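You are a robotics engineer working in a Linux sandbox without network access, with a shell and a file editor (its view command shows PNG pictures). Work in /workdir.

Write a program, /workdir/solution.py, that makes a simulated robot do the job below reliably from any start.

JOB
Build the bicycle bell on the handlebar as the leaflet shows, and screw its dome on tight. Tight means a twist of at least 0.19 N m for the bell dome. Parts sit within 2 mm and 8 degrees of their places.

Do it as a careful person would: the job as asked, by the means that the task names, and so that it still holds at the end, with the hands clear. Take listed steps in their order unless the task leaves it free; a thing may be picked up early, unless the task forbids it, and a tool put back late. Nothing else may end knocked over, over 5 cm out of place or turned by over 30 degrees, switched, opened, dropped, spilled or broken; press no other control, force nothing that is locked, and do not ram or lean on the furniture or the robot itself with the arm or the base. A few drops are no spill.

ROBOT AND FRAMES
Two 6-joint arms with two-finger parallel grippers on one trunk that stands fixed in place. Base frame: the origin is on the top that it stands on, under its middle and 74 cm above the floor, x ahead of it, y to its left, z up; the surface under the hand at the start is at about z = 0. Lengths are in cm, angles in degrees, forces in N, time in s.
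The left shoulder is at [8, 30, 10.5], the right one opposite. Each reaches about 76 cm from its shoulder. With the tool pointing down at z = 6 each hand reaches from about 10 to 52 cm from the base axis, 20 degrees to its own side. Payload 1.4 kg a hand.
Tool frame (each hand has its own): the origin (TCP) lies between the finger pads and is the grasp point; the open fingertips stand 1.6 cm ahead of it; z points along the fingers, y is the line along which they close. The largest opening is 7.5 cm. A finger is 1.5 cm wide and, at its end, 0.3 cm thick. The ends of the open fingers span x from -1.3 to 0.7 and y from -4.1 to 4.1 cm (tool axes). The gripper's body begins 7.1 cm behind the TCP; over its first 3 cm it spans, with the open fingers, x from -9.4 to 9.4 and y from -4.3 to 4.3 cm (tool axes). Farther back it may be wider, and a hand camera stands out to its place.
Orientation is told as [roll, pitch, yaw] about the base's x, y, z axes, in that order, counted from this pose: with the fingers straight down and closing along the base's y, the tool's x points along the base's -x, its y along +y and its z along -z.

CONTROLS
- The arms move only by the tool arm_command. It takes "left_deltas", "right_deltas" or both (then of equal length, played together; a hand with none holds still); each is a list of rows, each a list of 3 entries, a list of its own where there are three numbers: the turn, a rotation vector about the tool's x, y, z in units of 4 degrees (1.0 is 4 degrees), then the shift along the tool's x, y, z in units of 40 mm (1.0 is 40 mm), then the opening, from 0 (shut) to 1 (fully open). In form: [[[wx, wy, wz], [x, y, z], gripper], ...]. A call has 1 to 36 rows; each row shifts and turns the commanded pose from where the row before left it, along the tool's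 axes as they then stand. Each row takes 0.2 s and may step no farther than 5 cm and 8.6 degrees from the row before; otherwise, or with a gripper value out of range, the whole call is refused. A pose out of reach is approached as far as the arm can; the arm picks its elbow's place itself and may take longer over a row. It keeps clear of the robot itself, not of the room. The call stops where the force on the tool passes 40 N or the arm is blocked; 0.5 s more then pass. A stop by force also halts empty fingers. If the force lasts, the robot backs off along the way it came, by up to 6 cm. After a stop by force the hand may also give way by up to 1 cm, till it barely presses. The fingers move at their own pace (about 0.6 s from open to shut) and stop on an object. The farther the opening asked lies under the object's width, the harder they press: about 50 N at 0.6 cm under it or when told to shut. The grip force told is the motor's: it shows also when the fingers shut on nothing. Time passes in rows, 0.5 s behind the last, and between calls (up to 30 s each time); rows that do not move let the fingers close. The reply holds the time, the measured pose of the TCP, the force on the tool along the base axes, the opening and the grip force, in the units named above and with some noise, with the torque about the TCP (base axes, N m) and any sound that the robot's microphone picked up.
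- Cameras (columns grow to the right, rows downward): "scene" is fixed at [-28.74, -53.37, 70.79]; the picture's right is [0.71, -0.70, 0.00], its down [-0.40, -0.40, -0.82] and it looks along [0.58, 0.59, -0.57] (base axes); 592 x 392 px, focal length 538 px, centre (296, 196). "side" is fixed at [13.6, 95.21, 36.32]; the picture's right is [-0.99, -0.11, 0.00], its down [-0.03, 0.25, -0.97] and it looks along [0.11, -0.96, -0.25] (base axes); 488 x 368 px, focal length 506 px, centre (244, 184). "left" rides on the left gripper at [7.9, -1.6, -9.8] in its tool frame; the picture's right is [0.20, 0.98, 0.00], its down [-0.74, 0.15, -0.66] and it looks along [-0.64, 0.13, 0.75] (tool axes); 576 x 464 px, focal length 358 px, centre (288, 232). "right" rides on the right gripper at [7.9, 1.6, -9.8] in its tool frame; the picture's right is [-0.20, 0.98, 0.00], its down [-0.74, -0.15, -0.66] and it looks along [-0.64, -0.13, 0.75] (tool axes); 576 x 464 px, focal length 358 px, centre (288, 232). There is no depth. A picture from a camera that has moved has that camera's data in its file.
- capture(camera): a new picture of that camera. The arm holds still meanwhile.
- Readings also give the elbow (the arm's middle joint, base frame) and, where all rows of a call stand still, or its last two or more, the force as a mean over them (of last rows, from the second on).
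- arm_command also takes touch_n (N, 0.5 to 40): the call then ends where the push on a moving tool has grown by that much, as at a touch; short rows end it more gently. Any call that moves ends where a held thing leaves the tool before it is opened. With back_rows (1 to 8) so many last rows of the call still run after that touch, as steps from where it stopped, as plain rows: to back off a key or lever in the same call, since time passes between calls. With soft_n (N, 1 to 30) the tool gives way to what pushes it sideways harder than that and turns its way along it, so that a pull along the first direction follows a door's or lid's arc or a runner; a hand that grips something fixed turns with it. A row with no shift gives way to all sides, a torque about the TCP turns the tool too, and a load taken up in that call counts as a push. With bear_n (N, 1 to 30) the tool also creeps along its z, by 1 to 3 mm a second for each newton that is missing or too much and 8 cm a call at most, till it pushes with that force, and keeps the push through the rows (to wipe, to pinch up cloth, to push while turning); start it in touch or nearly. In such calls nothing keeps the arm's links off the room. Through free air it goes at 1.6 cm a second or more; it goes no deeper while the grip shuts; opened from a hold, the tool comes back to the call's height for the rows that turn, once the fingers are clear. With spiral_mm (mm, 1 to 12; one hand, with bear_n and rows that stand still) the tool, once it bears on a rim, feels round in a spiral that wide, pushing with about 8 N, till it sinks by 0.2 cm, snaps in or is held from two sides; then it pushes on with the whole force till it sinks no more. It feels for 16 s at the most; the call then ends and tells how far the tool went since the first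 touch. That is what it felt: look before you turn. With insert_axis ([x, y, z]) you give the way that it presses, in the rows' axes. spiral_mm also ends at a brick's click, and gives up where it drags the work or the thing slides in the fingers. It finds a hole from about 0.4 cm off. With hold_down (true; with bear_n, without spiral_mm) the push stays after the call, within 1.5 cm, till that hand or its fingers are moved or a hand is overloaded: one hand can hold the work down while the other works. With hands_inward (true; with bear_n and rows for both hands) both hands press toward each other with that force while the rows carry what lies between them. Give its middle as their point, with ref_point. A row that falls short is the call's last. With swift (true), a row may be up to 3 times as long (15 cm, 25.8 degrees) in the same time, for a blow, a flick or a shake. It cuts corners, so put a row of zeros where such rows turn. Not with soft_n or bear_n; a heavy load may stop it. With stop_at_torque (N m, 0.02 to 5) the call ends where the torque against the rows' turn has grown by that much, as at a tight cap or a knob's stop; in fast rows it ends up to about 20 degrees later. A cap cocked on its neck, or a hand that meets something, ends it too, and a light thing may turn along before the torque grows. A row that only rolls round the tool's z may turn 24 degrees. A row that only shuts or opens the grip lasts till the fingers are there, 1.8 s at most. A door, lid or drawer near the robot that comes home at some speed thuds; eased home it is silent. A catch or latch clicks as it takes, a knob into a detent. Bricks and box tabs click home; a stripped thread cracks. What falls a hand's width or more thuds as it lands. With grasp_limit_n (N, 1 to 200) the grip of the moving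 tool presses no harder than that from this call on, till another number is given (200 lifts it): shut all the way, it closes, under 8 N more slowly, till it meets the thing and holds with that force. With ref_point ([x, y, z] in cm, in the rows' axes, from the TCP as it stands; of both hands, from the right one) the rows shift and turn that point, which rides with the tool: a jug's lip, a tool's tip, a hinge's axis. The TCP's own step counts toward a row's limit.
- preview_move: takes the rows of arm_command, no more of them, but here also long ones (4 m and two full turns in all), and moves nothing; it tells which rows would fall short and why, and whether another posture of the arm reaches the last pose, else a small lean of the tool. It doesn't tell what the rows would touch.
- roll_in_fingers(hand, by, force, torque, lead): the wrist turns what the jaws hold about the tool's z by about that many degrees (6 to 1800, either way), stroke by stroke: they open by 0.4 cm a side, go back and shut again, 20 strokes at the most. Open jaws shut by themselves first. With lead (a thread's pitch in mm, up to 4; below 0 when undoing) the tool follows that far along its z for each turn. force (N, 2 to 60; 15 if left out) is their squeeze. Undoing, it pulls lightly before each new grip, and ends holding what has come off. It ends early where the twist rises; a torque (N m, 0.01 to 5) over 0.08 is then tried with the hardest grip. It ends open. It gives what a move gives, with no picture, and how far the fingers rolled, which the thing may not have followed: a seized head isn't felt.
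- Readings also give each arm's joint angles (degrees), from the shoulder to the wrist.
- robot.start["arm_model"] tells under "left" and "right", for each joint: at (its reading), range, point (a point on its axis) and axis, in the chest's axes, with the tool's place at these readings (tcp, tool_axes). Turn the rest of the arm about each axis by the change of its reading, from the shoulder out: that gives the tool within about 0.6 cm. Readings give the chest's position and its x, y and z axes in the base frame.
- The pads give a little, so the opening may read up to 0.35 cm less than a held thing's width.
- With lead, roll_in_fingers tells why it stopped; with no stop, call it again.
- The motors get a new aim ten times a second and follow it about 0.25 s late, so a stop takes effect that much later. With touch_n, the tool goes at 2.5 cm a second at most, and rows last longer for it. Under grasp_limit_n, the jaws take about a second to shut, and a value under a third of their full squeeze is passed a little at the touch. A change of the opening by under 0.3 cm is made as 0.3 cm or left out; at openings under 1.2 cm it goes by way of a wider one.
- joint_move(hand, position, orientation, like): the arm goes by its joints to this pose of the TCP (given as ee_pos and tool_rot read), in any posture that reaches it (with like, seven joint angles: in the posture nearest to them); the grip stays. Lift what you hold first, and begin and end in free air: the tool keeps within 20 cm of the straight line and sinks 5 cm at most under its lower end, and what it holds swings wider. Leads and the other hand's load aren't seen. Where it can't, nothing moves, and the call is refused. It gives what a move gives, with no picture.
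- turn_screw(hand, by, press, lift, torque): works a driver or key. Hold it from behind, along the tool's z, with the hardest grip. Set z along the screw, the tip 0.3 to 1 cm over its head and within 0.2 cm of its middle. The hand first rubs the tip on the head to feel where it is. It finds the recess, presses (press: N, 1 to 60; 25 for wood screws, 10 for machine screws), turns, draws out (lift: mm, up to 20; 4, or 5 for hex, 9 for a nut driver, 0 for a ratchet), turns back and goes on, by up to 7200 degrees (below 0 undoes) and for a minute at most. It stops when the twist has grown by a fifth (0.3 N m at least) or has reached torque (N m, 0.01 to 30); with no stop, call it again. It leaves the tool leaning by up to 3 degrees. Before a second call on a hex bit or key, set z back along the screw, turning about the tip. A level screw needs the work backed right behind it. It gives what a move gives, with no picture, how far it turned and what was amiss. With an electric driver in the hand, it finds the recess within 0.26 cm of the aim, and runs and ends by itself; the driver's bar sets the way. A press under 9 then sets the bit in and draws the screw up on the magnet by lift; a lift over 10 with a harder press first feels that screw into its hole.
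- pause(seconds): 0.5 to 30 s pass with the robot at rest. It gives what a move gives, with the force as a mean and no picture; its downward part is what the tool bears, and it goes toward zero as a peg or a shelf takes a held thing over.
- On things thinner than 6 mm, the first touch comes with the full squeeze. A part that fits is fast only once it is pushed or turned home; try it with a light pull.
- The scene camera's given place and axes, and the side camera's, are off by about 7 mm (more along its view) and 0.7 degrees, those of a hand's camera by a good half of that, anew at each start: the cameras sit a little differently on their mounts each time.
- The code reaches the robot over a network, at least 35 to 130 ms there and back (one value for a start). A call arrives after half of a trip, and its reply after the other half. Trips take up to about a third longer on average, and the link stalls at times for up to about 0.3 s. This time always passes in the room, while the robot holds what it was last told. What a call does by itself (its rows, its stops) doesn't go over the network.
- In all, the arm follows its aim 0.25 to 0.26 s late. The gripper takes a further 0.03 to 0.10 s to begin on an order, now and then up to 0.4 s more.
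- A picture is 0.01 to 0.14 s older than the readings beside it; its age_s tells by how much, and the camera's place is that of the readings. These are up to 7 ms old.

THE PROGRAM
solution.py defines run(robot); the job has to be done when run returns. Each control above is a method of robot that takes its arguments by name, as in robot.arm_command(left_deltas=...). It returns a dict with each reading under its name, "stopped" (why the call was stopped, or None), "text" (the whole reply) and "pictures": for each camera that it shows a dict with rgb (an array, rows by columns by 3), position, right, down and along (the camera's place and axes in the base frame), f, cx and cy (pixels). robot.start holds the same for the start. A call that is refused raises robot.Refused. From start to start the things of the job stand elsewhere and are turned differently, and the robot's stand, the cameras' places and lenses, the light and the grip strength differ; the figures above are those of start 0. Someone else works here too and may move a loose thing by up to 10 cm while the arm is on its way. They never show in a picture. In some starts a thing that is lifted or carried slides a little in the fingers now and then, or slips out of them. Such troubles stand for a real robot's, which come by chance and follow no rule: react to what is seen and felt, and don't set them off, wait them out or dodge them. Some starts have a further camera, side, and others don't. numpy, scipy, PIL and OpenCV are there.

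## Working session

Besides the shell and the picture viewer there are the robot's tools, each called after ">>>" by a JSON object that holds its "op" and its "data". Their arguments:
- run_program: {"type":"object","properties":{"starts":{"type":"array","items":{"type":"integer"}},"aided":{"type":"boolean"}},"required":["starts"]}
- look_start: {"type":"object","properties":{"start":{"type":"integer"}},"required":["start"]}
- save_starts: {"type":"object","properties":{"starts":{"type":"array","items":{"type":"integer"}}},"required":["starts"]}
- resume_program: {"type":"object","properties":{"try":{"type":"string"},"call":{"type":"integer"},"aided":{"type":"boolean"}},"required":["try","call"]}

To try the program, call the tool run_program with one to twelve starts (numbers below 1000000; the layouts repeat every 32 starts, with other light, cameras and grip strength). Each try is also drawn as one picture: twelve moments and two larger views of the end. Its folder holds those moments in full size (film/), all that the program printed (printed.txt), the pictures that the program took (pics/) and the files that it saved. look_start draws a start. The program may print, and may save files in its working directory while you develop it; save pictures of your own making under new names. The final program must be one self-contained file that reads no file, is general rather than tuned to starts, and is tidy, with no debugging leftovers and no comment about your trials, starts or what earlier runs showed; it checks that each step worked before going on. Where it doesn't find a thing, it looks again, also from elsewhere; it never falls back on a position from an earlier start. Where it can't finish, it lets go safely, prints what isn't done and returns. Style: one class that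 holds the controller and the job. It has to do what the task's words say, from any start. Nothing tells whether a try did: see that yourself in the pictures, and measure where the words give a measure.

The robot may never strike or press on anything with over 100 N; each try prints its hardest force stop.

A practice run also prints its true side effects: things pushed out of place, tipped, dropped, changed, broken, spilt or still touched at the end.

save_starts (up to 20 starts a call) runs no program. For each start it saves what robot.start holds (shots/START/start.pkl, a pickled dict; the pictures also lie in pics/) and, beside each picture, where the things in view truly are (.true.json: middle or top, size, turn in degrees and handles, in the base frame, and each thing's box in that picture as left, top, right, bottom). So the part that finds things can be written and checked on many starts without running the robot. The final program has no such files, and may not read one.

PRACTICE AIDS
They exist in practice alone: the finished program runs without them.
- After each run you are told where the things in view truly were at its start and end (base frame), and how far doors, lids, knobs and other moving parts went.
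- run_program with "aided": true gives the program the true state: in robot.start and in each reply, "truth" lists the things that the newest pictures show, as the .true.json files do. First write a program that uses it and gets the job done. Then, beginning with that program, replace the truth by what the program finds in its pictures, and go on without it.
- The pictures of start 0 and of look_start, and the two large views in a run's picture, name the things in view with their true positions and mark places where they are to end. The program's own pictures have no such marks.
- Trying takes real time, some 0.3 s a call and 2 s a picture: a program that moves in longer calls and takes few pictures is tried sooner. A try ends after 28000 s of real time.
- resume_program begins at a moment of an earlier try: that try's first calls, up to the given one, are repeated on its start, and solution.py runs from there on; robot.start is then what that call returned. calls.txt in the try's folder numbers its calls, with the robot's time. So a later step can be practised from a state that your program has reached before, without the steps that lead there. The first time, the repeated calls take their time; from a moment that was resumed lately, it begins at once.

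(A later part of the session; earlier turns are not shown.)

>>> {"op": "run_program", "data": {"starts": [754,755,756,757,758,759,760,761,762,763,764,781]}}

```text
start 754: the program ran to its end; ended at 654 s after 423 calls; force stops 0; side effects: none; picture: runs/060_start754/film.png
truly, at the start (base frame, cm): thumb lever middle [39.6, 28.0, 0.7], turned -179.0 degrees; gear middle [31.3, 23.8, 2.0], turned -91.0 degrees; bridge middle [25.4, 16.4, 2.2], turned -91.0 degrees; striker middle [37.4, 3.0, 0.7], turned 74.0 degrees; bell dome middle [44.2, -24.4, 1.3], turned 9.0 degrees; bell parts board middle [28.2, 19.9, 1.1], turned -91.0 degrees; bell leaflet middle [59.2, 6.2, 13.3], turned -81.0 degrees
truly, at the end (base frame, cm): thumb lever middle [28.1, -6.8, 7.9], turned -89.0 degrees; gear middle [30.5, -4.7, 7.6], turned 88.0 degrees; bridge middle [29.6, -5.5, 8.3], turned -137.0 degrees; striker middle [30.4, -6.0, 8.4], turned 90.0 degrees; bell dome middle [30.5, -6.0, 9.1], turned 60.0 degrees; bell parts board middle [28.2, 19.9, 1.1], turned -91.0 degrees; blue plug middle [20.2, 75.0, 0.8], turned 0.0 degrees
The bell is built; the twist on its dome was read as 0.38 N m.

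start 755: the program ran to its end; ended at 924 s after 522 calls; force stops 0; side effects: none; picture: runs/060_start755/film.png
truly, at the start (base frame, cm): thumb lever middle [24.1, 9.4, 0.7], turned 164.0 degrees; gear middle [51.9, 28.7, 2.0], turned -137.0 degrees; bridge middle [42.5, 27.8, 2.2], turned -137.0 degrees; striker middle [51.4, 38.9, 0.7], turned -47.0 degrees; bell dome middle [9.4, 12.5, 1.3], turned -99.0 degrees; bell parts board middle [47.0, 28.2, 1.1], turned -137.0 degrees; bell leaflet middle [70.1, 6.3, 13.3], turned -141.0 degrees
truly, at the end (base frame, cm): thumb lever middle [29.2, 10.7, 7.9], turned -136.0 degrees; gear middle [32.4, 10.5, 7.6], turned -17.0 degrees; bridge middle [31.2, 10.6, 8.3], turned 178.0 degrees; striker middle [31.5, 9.6, 8.4], turned 44.0 degrees; bell dome middle [31.5, 9.5, 9.1], turned -9.0 degrees; bell parts board middle [46.9, 28.2, 1.1], turned -137.0 degrees
The bell is built; the twist on its dome was read as 0.50 N m.

start 756: the program ran to its end; ended at 1363 s after 654 calls; force stops 0; side effects: none; picture: runs/060_start756/film.png
truly, at the start (base frame, cm): gear middle [27.9, 19.7, 2.0], turned -117.0 degrees; bridge middle [19.3, 15.6, 2.2], turned -117.0 degrees; striker middle [25.6, -0.1, 0.6], turned -121.0 degrees; bell dome middle [37.9, -35.1, 1.3], turned -120.0 degrees; bell leaflet middle [54.0, 25.8, 13.3], turned -96.0 degrees; bell parts board middle [23.4, 17.5, 1.1], turned -117.0 degrees
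truly, at the end (base frame, cm): thumb lever middle [28.1, -6.8, 7.9], turned -90.0 degrees; gear middle [30.5, -4.6, 7.6], turned -136.0 degrees; bridge middle [29.5, -5.5, 8.3], turned -136.0 degrees; striker middle [30.4, -6.0, 8.4], turned -90.0 degrees; bell dome middle [30.5, -6.0, 9.1], turned -49.0 degrees; bell parts board middle [23.3, 17.5, 1.1], turned -116.0 degrees; bell leaflet middle [54.0, 25.8, 13.3], turned -96.0 degrees; white plug middle [11.2, 75.1, 0.6], turned 0.0 degrees
The bell is built; the twist on its dome was read as 0.42 N m.

start 757: the program ran to its end; ended at 708 s after 462 calls; force stops 0; side effects: none; picture: runs/060_start757/film.png
truly, at the start (base frame, cm): thumb lever middle [20.2, 11.8, 0.7], turned 32.0 degrees; gear middle [31.7, 27.5, 2.0], turned -90.0 degrees; bridge middle [25.9, 20.0, 2.2], turned -90.0 degrees; striker middle [18.0, 24.2, 0.7], turned 128.0 degrees; bell dome middle [27.1, -7.4, 1.3], turned 93.0 degrees; bell parts board middle [28.7, 23.5, 1.1], turned -90.0 degrees; bell leaflet middle [49.9, 12.6, 13.3], turned -86.0 degrees
truly, at the end (base frame, cm): thumb lever middle [28.1, -1.8, 7.9], turned -90.0 degrees; gear middle [30.5, 0.3, 7.6], turned -88.0 degrees; bridge middle [29.5, -0.5, 8.3], turned -136.0 degrees; striker middle [30.4, -1.0, 8.4], turned -91.0 degrees; bell dome middle [30.5, -1.0, 9.1], turned 83.0 degrees; bell parts board middle [28.7, 23.5, 1.1], turned -90.0 degrees; bell leaflet middle [49.9, 12.6, 13.3], turned -86.0 degrees
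The bell is built; the twist on its dome was read as 0.39 N m.

start 758: the program ran to its end; ended at 611 s after 401 calls; force stops 0; side effects: none; picture: runs/060_start758/film.png
truly, at the start (base frame, cm): thumb lever middle [20.6, 8.4, 0.7], turned 173.0 degrees; gear middle [34.3, 22.5, 2.0], turned -82.0 degrees; bridge middle [29.6, 14.3, 2.2], turned -82.0 degrees; striker middle [42.9, 10.5, 0.7], turned -40.0 degrees; bell dome middle [27.8, -26.3, 1.3], turned -31.0 degrees; bell parts board middle [31.9, 18.1, 1.1], turned -82.0 degrees; bell leaflet middle [59.2, 12.5, 13.3], turned -96.0 degrees
truly, at the end (base frame, cm): thumb lever middle [28.1, -6.8, 7.9], turned -89.0 degrees; gear middle [30.5, -4.7, 7.6], turned -110.0 degrees; bridge middle [29.6, -5.5, 8.3], turned -137.0 degrees; striker middle [30.5, -6.0, 8.4], turned -90.0 degrees; bell dome middle [30.5, -6.0, 9.1], turned -143.0 degrees; bell parts board middle [31.8, 18.1, 1.1], turned -82.0 degrees; bell leaflet middle [59.2, 12.5, 13.3], turned -96.0 degrees
The bell is built; the twist on its dome was read as 0.42 N m.

start 759: the program ran to its end; ended at 813 s after 490 calls; force stops 0; side effects: none; picture: runs/060_start759/film.png
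truly, at the start (base frame, cm): thumb lever middle [34.0, -2.7, 1.1], turned 29.0 degrees; gear middle [21.5, 10.3, 2.0], turned -85.0 degrees; bridge middle [16.4, 2.2, 2.2], turned -85.0 degrees; striker middle [38.4, -12.2, 0.7], turned 52.0 degrees; bell dome middle [34.3, -31.5, 1.3], turned 85.0 degrees; bell leaflet middle [54.3, 10.0, 13.3], turned -92.0 degrees; bell parts board middle [18.9, 6.0, 1.1], turned -85.0 degrees; blue plug middle [20.2, 65.0, 0.8], turned 0.0 degrees
truly, at the end (base frame, cm): thumb lever middle [28.1, -16.8, 7.9], turned -89.0 degrees; striker middle [30.5, -16.0, 8.4], turned -90.0 degrees; bell dome middle [30.5, -16.0, 9.1], turned -162.0 degrees; bell parts board middle [18.9, 6.0, 1.1], turned -85.0 degrees; blue plug middle [20.2, 65.0, 0.8], turned 0.0 degrees; white plug middle [11.2, 65.1, 0.6], turned 0.0 degrees; bell leaflet middle [54.3, 10.0, 13.3], turned -92.0 degrees
The bell is built; the twist on its dome was read as 0.40 N m.

start 760: the program ran to its end; ended at 590 s after 344 calls; force stops 0; side effects: none; picture: runs/060_start760/film.png
truly, at the start (base frame, cm): thumb lever middle [20.1, -6.0, 0.7], turned -113.0 degrees; gear middle [18.4, 15.0, 2.0], turned -100.0 degrees; bridge middle [11.4, 8.7, 2.2], turned -100.0 degrees; striker middle [29.3, -3.1, 0.7], turned -91.0 degrees; bell dome middle [15.8, -15.9, 1.3], turned 31.0 degrees; bell leaflet middle [48.0, 7.8, 13.3], turned -102.0 degrees; bell parts board middle [14.8, 11.6, 1.1], turned -100.0 degrees
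truly, at the end (base frame, cm): thumb lever middle [23.1, -6.8, 7.9], turned -88.0 degrees; gear middle [25.5, -4.7, 7.6], turned 95.0 degrees; bridge middle [24.6, -5.5, 8.3], turned -138.0 degrees; striker middle [25.5, -6.0, 8.4], turned -90.0 degrees; bell dome middle [25.5, -6.0, 9.1], turned -151.0 degrees; bell parts board middle [14.7, 11.7, 1.1], turned -100.0 degrees; bell leaflet middle [48.0, 7.8, 13.3], turned -102.0 degrees; blue plug middle [15.2, 75.0, 0.8], turned 0.0 degrees
The bell is built; the twist on its dome was read as 0.38 N m.

start 761: the program ran to its end; ended at 626 s after 408 calls; force stops 0; side effects: none; picture: runs/060_start761/film.png
truly, at the start (base frame, cm): thumb lever middle [14.7, 10.1, 0.7], turned 82.0 degrees; bridge middle [22.7, 4.0, 2.2], turned -90.0 degrees; striker middle [34.6, 15.6, 0.7], turned 137.0 degrees; bell dome middle [22.3, -48.6, 1.3], turned -160.0 degrees; bell leaflet middle [48.7, 5.4, 13.3], turned -92.0 degrees; bell parts board middle [25.5, 7.5, 1.1], turned -90.0 degrees; blue plug middle [15.2, 65.0, 0.8], turned 0.0 degrees
truly, at the end (base frame, cm): thumb lever middle [23.1, -16.7, 7.9], turned -91.0 degrees; striker middle [25.4, -16.0, 8.4], turned -90.0 degrees; bell dome middle [25.5, -16.0, 9.1], turned 116.0 degrees; bell parts board middle [25.5, 7.5, 1.1], turned -90.0 degrees; blue plug middle [15.2, 65.0, 0.8], turned 0.0 degrees; white plug middle [6.2, 65.1, 0.6], turned 0.0 degrees; bell leaflet middle [48.7, 5.4, 13.3], turned -92.0 degrees
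The bell is built; the twist on its dome was read as 0.42 N m.

start 762: the program ran to its end; ended at 1067 s after 706 calls; force stops 0; side effects: none; picture: runs/060_start762/film.png
truly, at the start (base frame, cm): thumb lever middle [26.2, 18.3, 0.7], turned -70.0 degrees; gear middle [24.0, 12.1, 2.0], turned -98.0 degrees; bridge middle [17.2, 5.4, 2.2], turned -98.0 degrees; striker middle [20.5, -14.2, 0.7], turned -58.0 degrees; bell dome middle [20.8, -35.1, 1.3], turned -75.0 degrees; bell leaflet middle [51.7, 11.5, 13.3], turned -86.0 degrees; bell parts board middle [20.5, 8.5, 1.1], turned -98.0 degrees; blue plug middle [20.2, 65.0, 0.8], turned 0.0 degrees
truly, at the end (base frame, cm): thumb lever middle [28.1, -16.7, 7.9], turned -91.0 degrees; bell dome middle [30.5, -16.0, 9.1], turned -57.0 degrees; bell parts board middle [20.5, 8.4, 1.1], turned -98.0 degrees; blue plug middle [20.2, 65.0, 0.8], turned 0.0 degrees; bell leaflet middle [51.7, 11.5, 13.3], turned -86.0 degrees
The bell is built; the twist on its dome was read as 0.46 N m.

start 763: the program ran to its end; ended at 599 s after 376 calls; force stops 0; side effects: none; picture: runs/060_start763/film.png
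truly, at the start (base frame, cm): thumb lever middle [17.1, -10.4, 0.7], turned 62.0 degrees; gear middle [18.9, 16.0, 2.0], turned -74.0 degrees; bridge middle [15.4, 7.2, 2.2], turned -74.0 degrees; striker middle [24.8, -12.8, 0.7], turned 109.0 degrees; bell dome middle [40.1, -24.8, 1.3], turned 9.0 degrees; bell leaflet middle [56.6, 11.6, 13.3], turned -84.0 degrees; bell parts board middle [17.1, 11.4, 1.1], turned -74.0 degrees
truly, at the end (base frame, cm): thumb lever middle [28.1, -11.8, 7.9], turned -91.0 degrees; gear middle [30.5, -9.7, 7.6], turned 164.0 degrees; bridge middle [29.5, -10.5, 8.3], turned 43.0 degrees; striker middle [30.4, -11.0, 8.4], turned 90.0 degrees; bell dome middle [30.5, -11.0, 9.1], turned 58.0 degrees; bell parts board middle [17.1, 11.2, 1.1], turned -74.0 degrees; bell leaflet middle [56.6, 11.6, 13.3], turned -84.0 degrees
The bell is built; the twist on its dome was read as 0.40 N m.

start 764: the program ran to its end; ended at 573 s after 378 calls; force stops 0; side effects: none; picture: runs/060_start764/film.png
truly, at the start (base frame, cm): gear middle [33.3, 24.1, 2.0], turned -117.0 degrees; bridge middle [24.7, 20.1, 2.2], turned -117.0 degrees; striker middle [19.5, 5.0, 0.7], turned 136.0 degrees; bell dome middle [35.9, -29.2, 1.3], turned 24.0 degrees; bell leaflet middle [55.7, 23.8, 13.3], turned -96.0 degrees; bell parts board middle [28.8, 21.9, 1.1], turned -117.0 degrees
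truly, at the end (base frame, cm): thumb lever middle [28.1, -6.7, 7.9], turned -91.0 degrees; gear middle [30.5, -4.6, 7.6], turned 61.0 degrees; bridge middle [29.6, -5.5, 8.3], turned -137.0 degrees; striker middle [30.5, -6.0, 8.4], turned 91.0 degrees; bell dome middle [30.5, -6.0, 9.1], turned -71.0 degrees; bell parts board middle [28.7, 21.9, 1.1], turned -117.0 degrees; bell leaflet middle [55.7, 23.8, 13.3], turned -96.0 degrees; white plug middle [11.2, 75.1, 0.6], turned 0.0 degrees
The bell is built; the twist on its dome was read as 0.46 N m.

start 781: the program ran to its end; ended at 658 s after 406 calls; force stops 0; side effects: none; picture: runs/060_start781/film.png
truly, at the start (base frame, cm): thumb lever middle [42.3, 39.3, 0.7], turned -11.0 degrees; gear middle [54.1, 25.3, 2.0], turned -160.0 degrees; bridge middle [45.0, 28.1, 2.2], turned -160.0 degrees; striker middle [46.4, 9.9, 0.7], turned 94.0 degrees; bell dome middle [7.2, 6.7, 1.3], turned -21.0 degrees; bell parts board middle [49.3, 26.7, 1.1], turned -160.0 degrees; bell leaflet middle [69.2, 7.3, 13.3], turned -139.0 degrees
truly, at the end (base frame, cm): thumb lever middle [29.2, 10.7, 7.9], turned -136.0 degrees; gear middle [32.4, 10.5, 7.6], turned 111.0 degrees; bridge middle [31.2, 10.6, 8.3], turned 178.0 degrees; striker middle [31.4, 9.6, 8.4], turned 44.0 degrees; bell dome middle [31.5, 9.5, 9.1], turned 10.0 degrees; bell parts board middle [49.2, 26.7, 1.1], turned -160.0 degrees
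The bell is built; the twist on its dome was read as 0.48 N m.
```

```bash
cd /workdir; cat > dev/g47.py <<'E'
import sys,json,glob,cv2,numpy as np
def shots(run):
    d=f'/workdir/runs/{run}/'; caps=[l.split() for l in open(d+'calls.txt') if 'capture' in l]
    return list(zip(caps,sorted((f for f in glob.glob(d+'pics/*.png') if not f.split('/')[-1].startswith('000')),key=lambda f:int(f.split('/')[-1].split('_')[0]))))
def g(im): return ((im/255.)**.7*255).astype(np.uint8)
def sheet(tiles,n,out):
    while len(tiles)%n: tiles.append(0*tiles[0])
    cv2.imwrite(out,np.vstack([np.hstack(tiles[k:k+n]) for k in range(0,len(tiles),n)]))
def strip(run):
    t=[]
    for c,f in shots(run)[12:]:
        im=cv2.resize(g(cv2.imread(f)[::-1,::-1][150:464,131:445]),(140,140),interpolation=cv2.INTER_AREA); cv2.putText(im,f'{c[0]}',(2,12),0,.45,(0,255,255)); t.append(im)
    return t
if __name__=='__main__':
    for s in sys.argv[1:]: t=strip(f'060_start{s}'); print(s,len(t)); sheet(t,13,f'/tmp/s{s}.png')
E
python dev/g47.py 754 755 756 757 758 759 760 761 762 763 764 781
```

```text
754 51
755 62
756 117
757 56
758 50
759 58
760 41
761 49
762 102
763 43
764 44
781 51
```

View /tmp/s762.png

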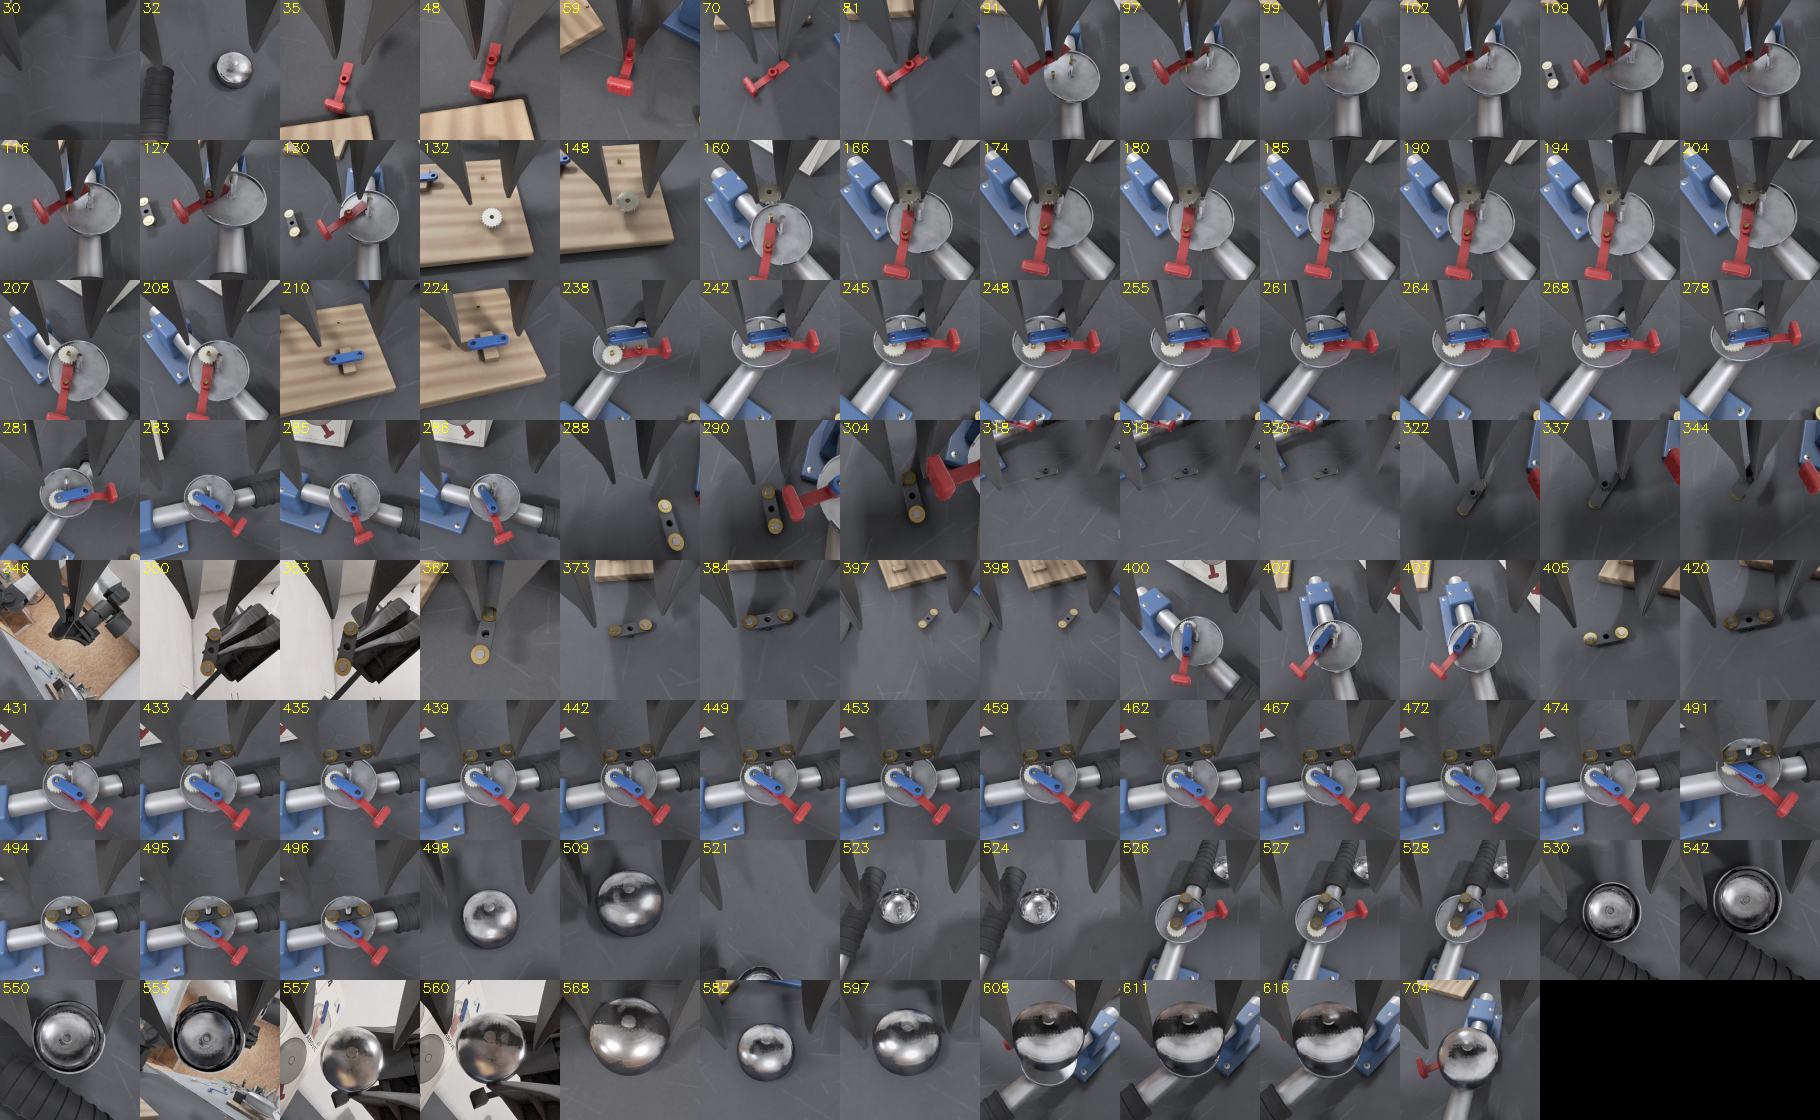

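View /tmp/s756.png

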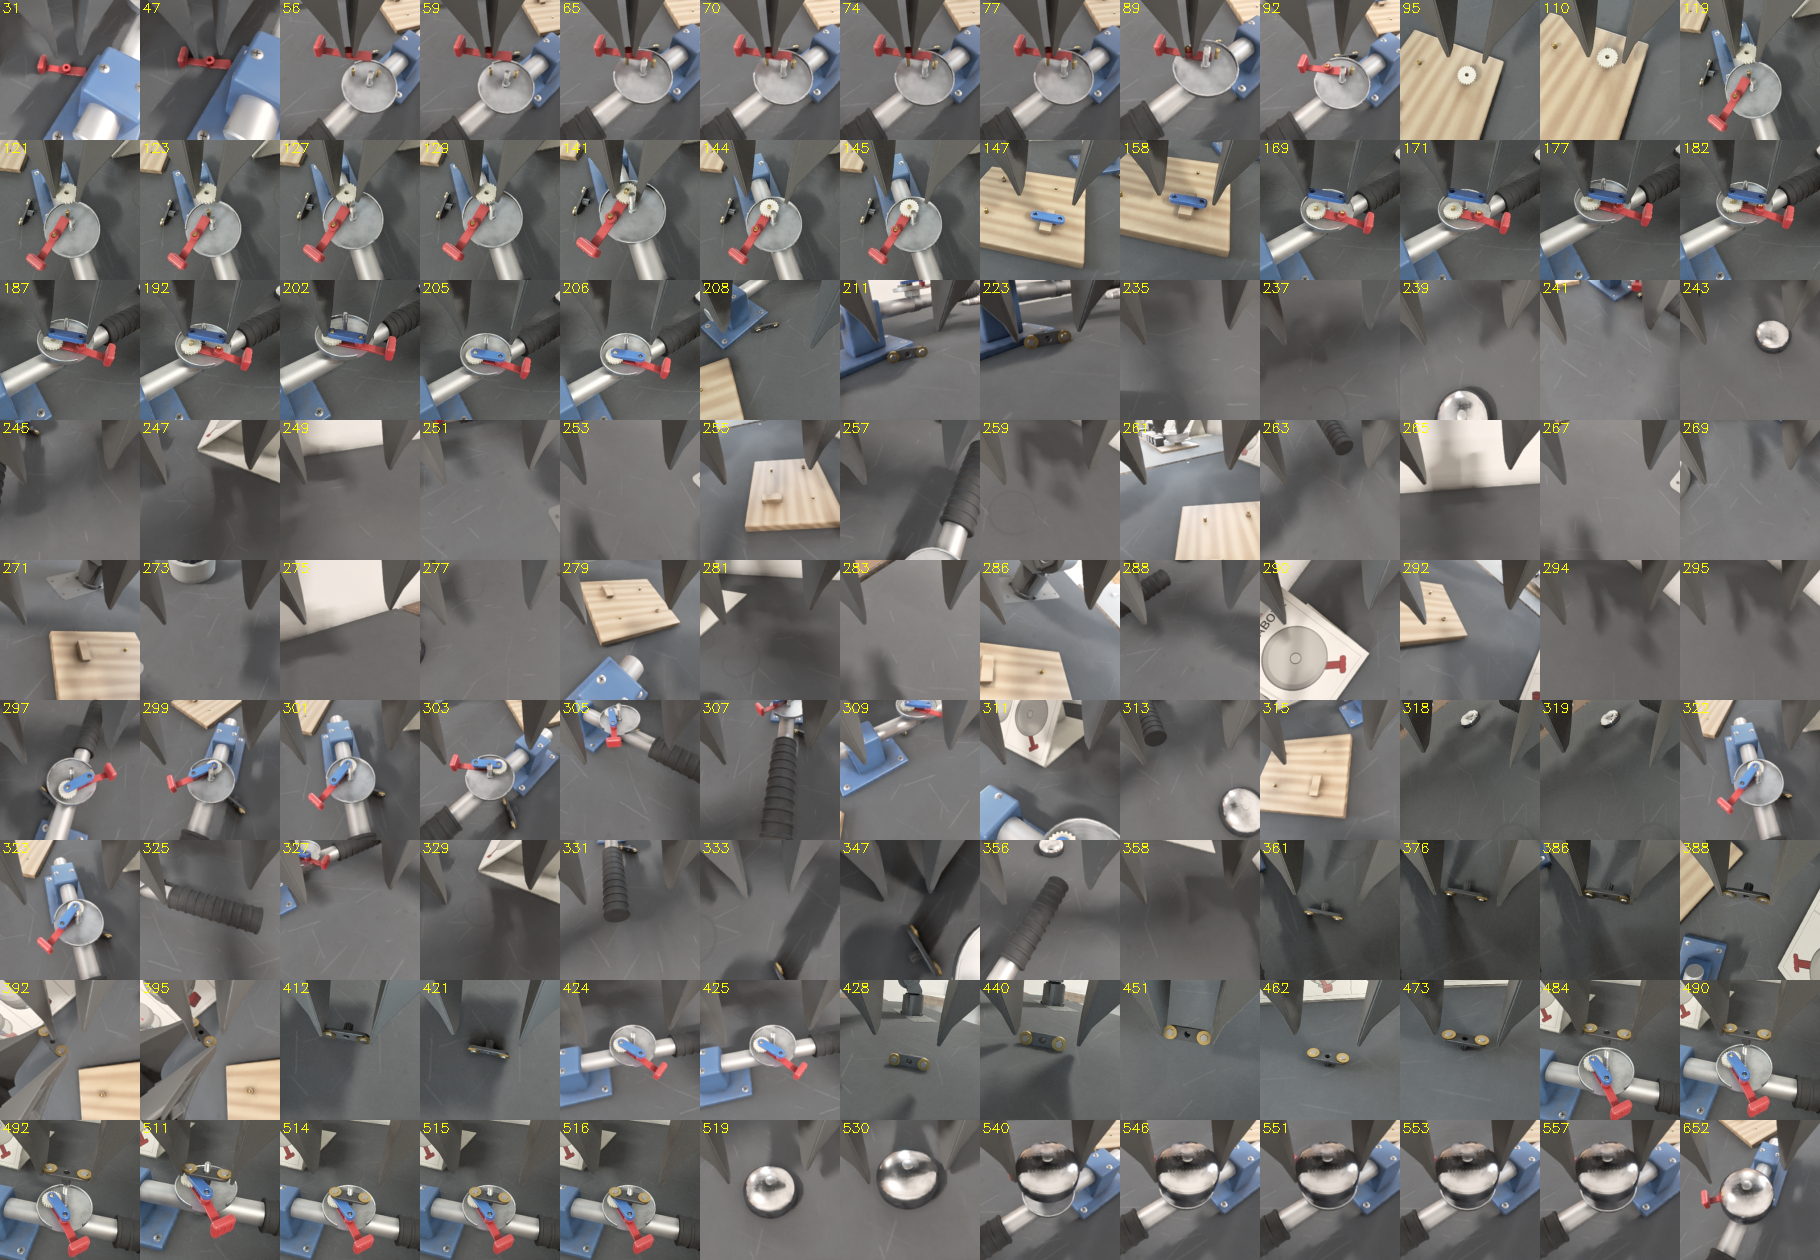

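View /tmp/s759.png

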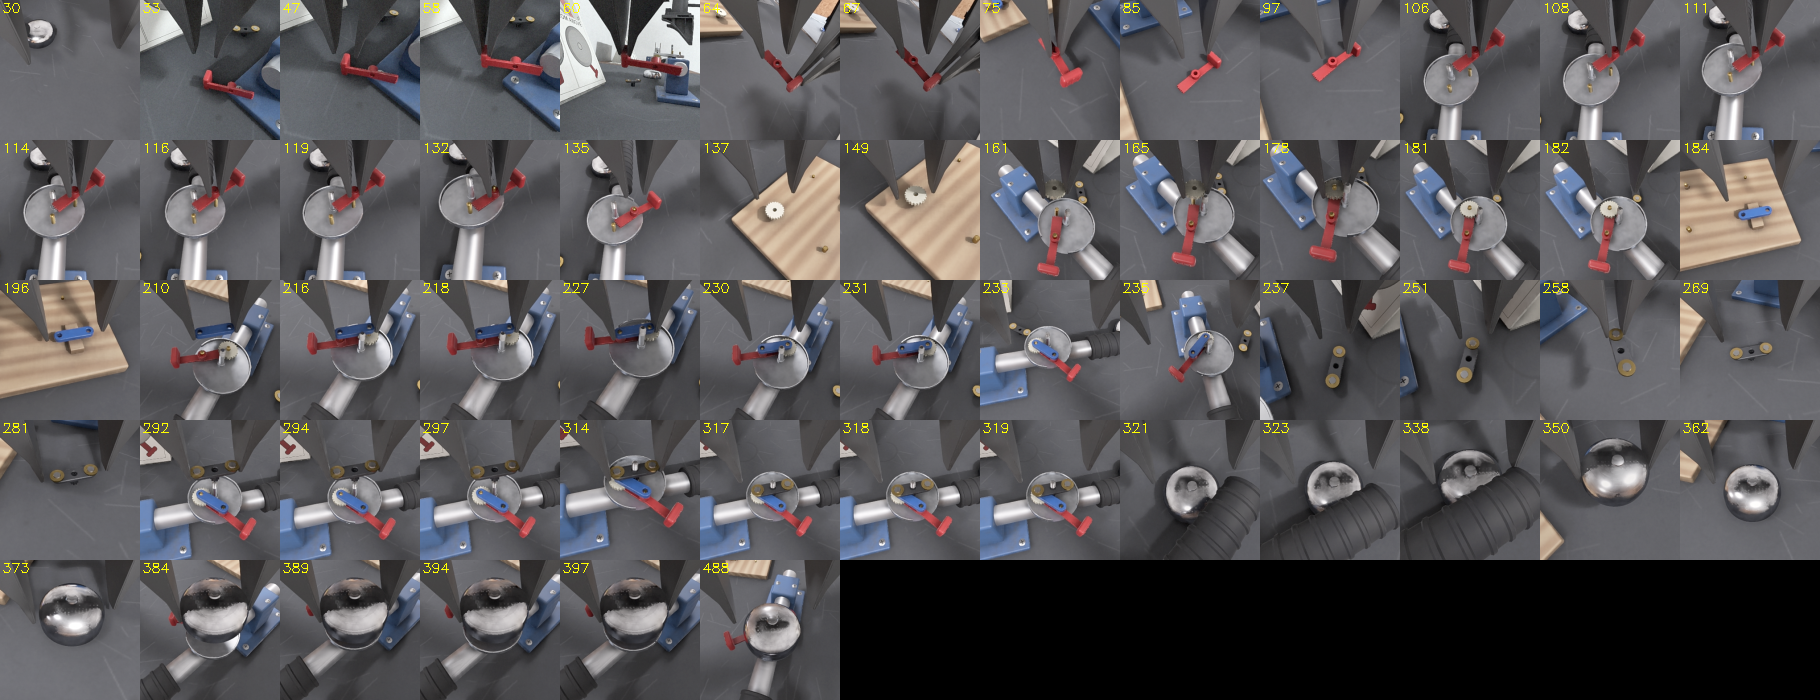

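View /tmp/s761.png

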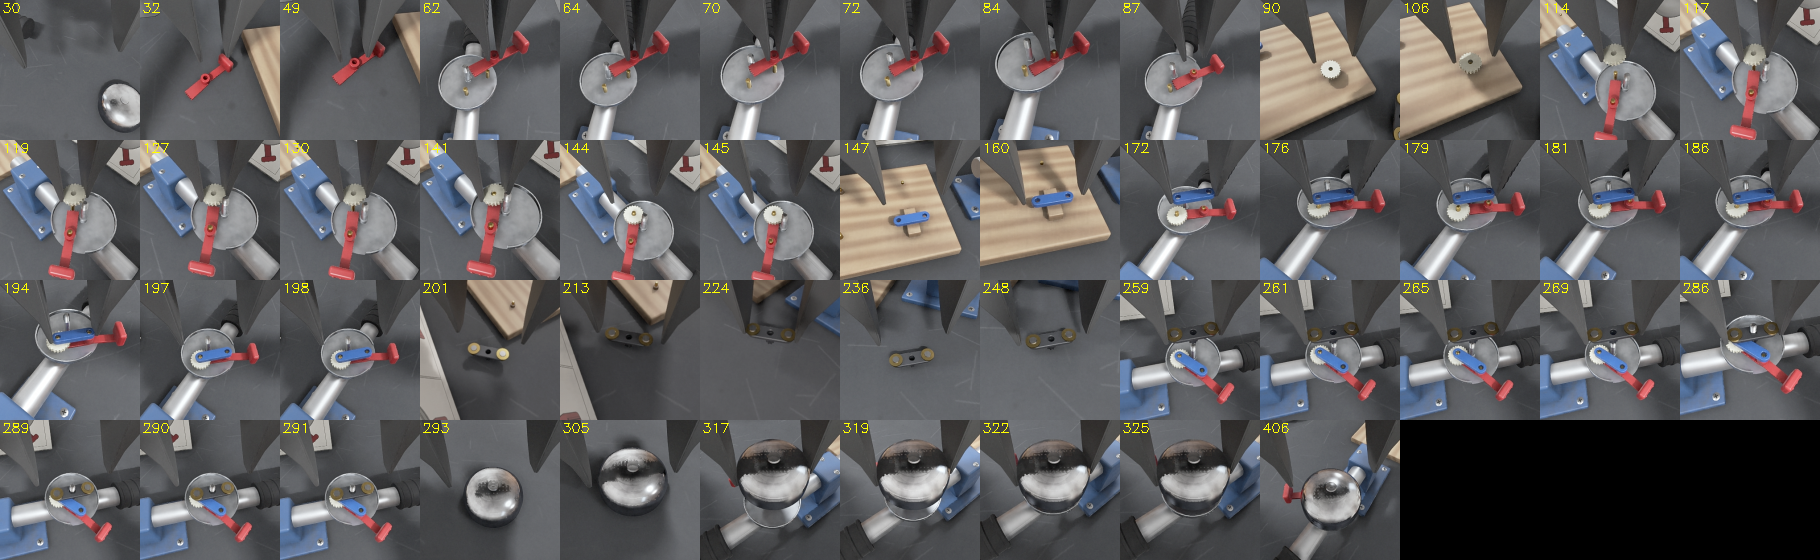

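```bash
cd /workdir/dev; python - <<'E'
from g47 import *
for k,group in enumerate(((754,755,757,758),(760,763,764,781))):
    T=[]
    for s in group:
        t=[cv2.resize(a,(116,116),interpolation=cv2.INTER_AREA) for a in strip(f'060_start{s}')]; h=0*t[0]; cv2.putText(h,str(s),(15,65),0,1,(255,255,255),2); t=[h]+t
        while len(t)%16: t.append(0*h)
        T+=t
    sheet(T,16,f'/tmp/g{k}.png')
E
cmp ../solution.py final_060.py && cmp ../solution.py ../runs/060_start781/solution.py && echo "solution.py is the tried final"; grep -nE "open\(|pickle|dbg|truth|/workdir" ../solution.py | wc -l
```

```text
solution.py is the tried final
0
```

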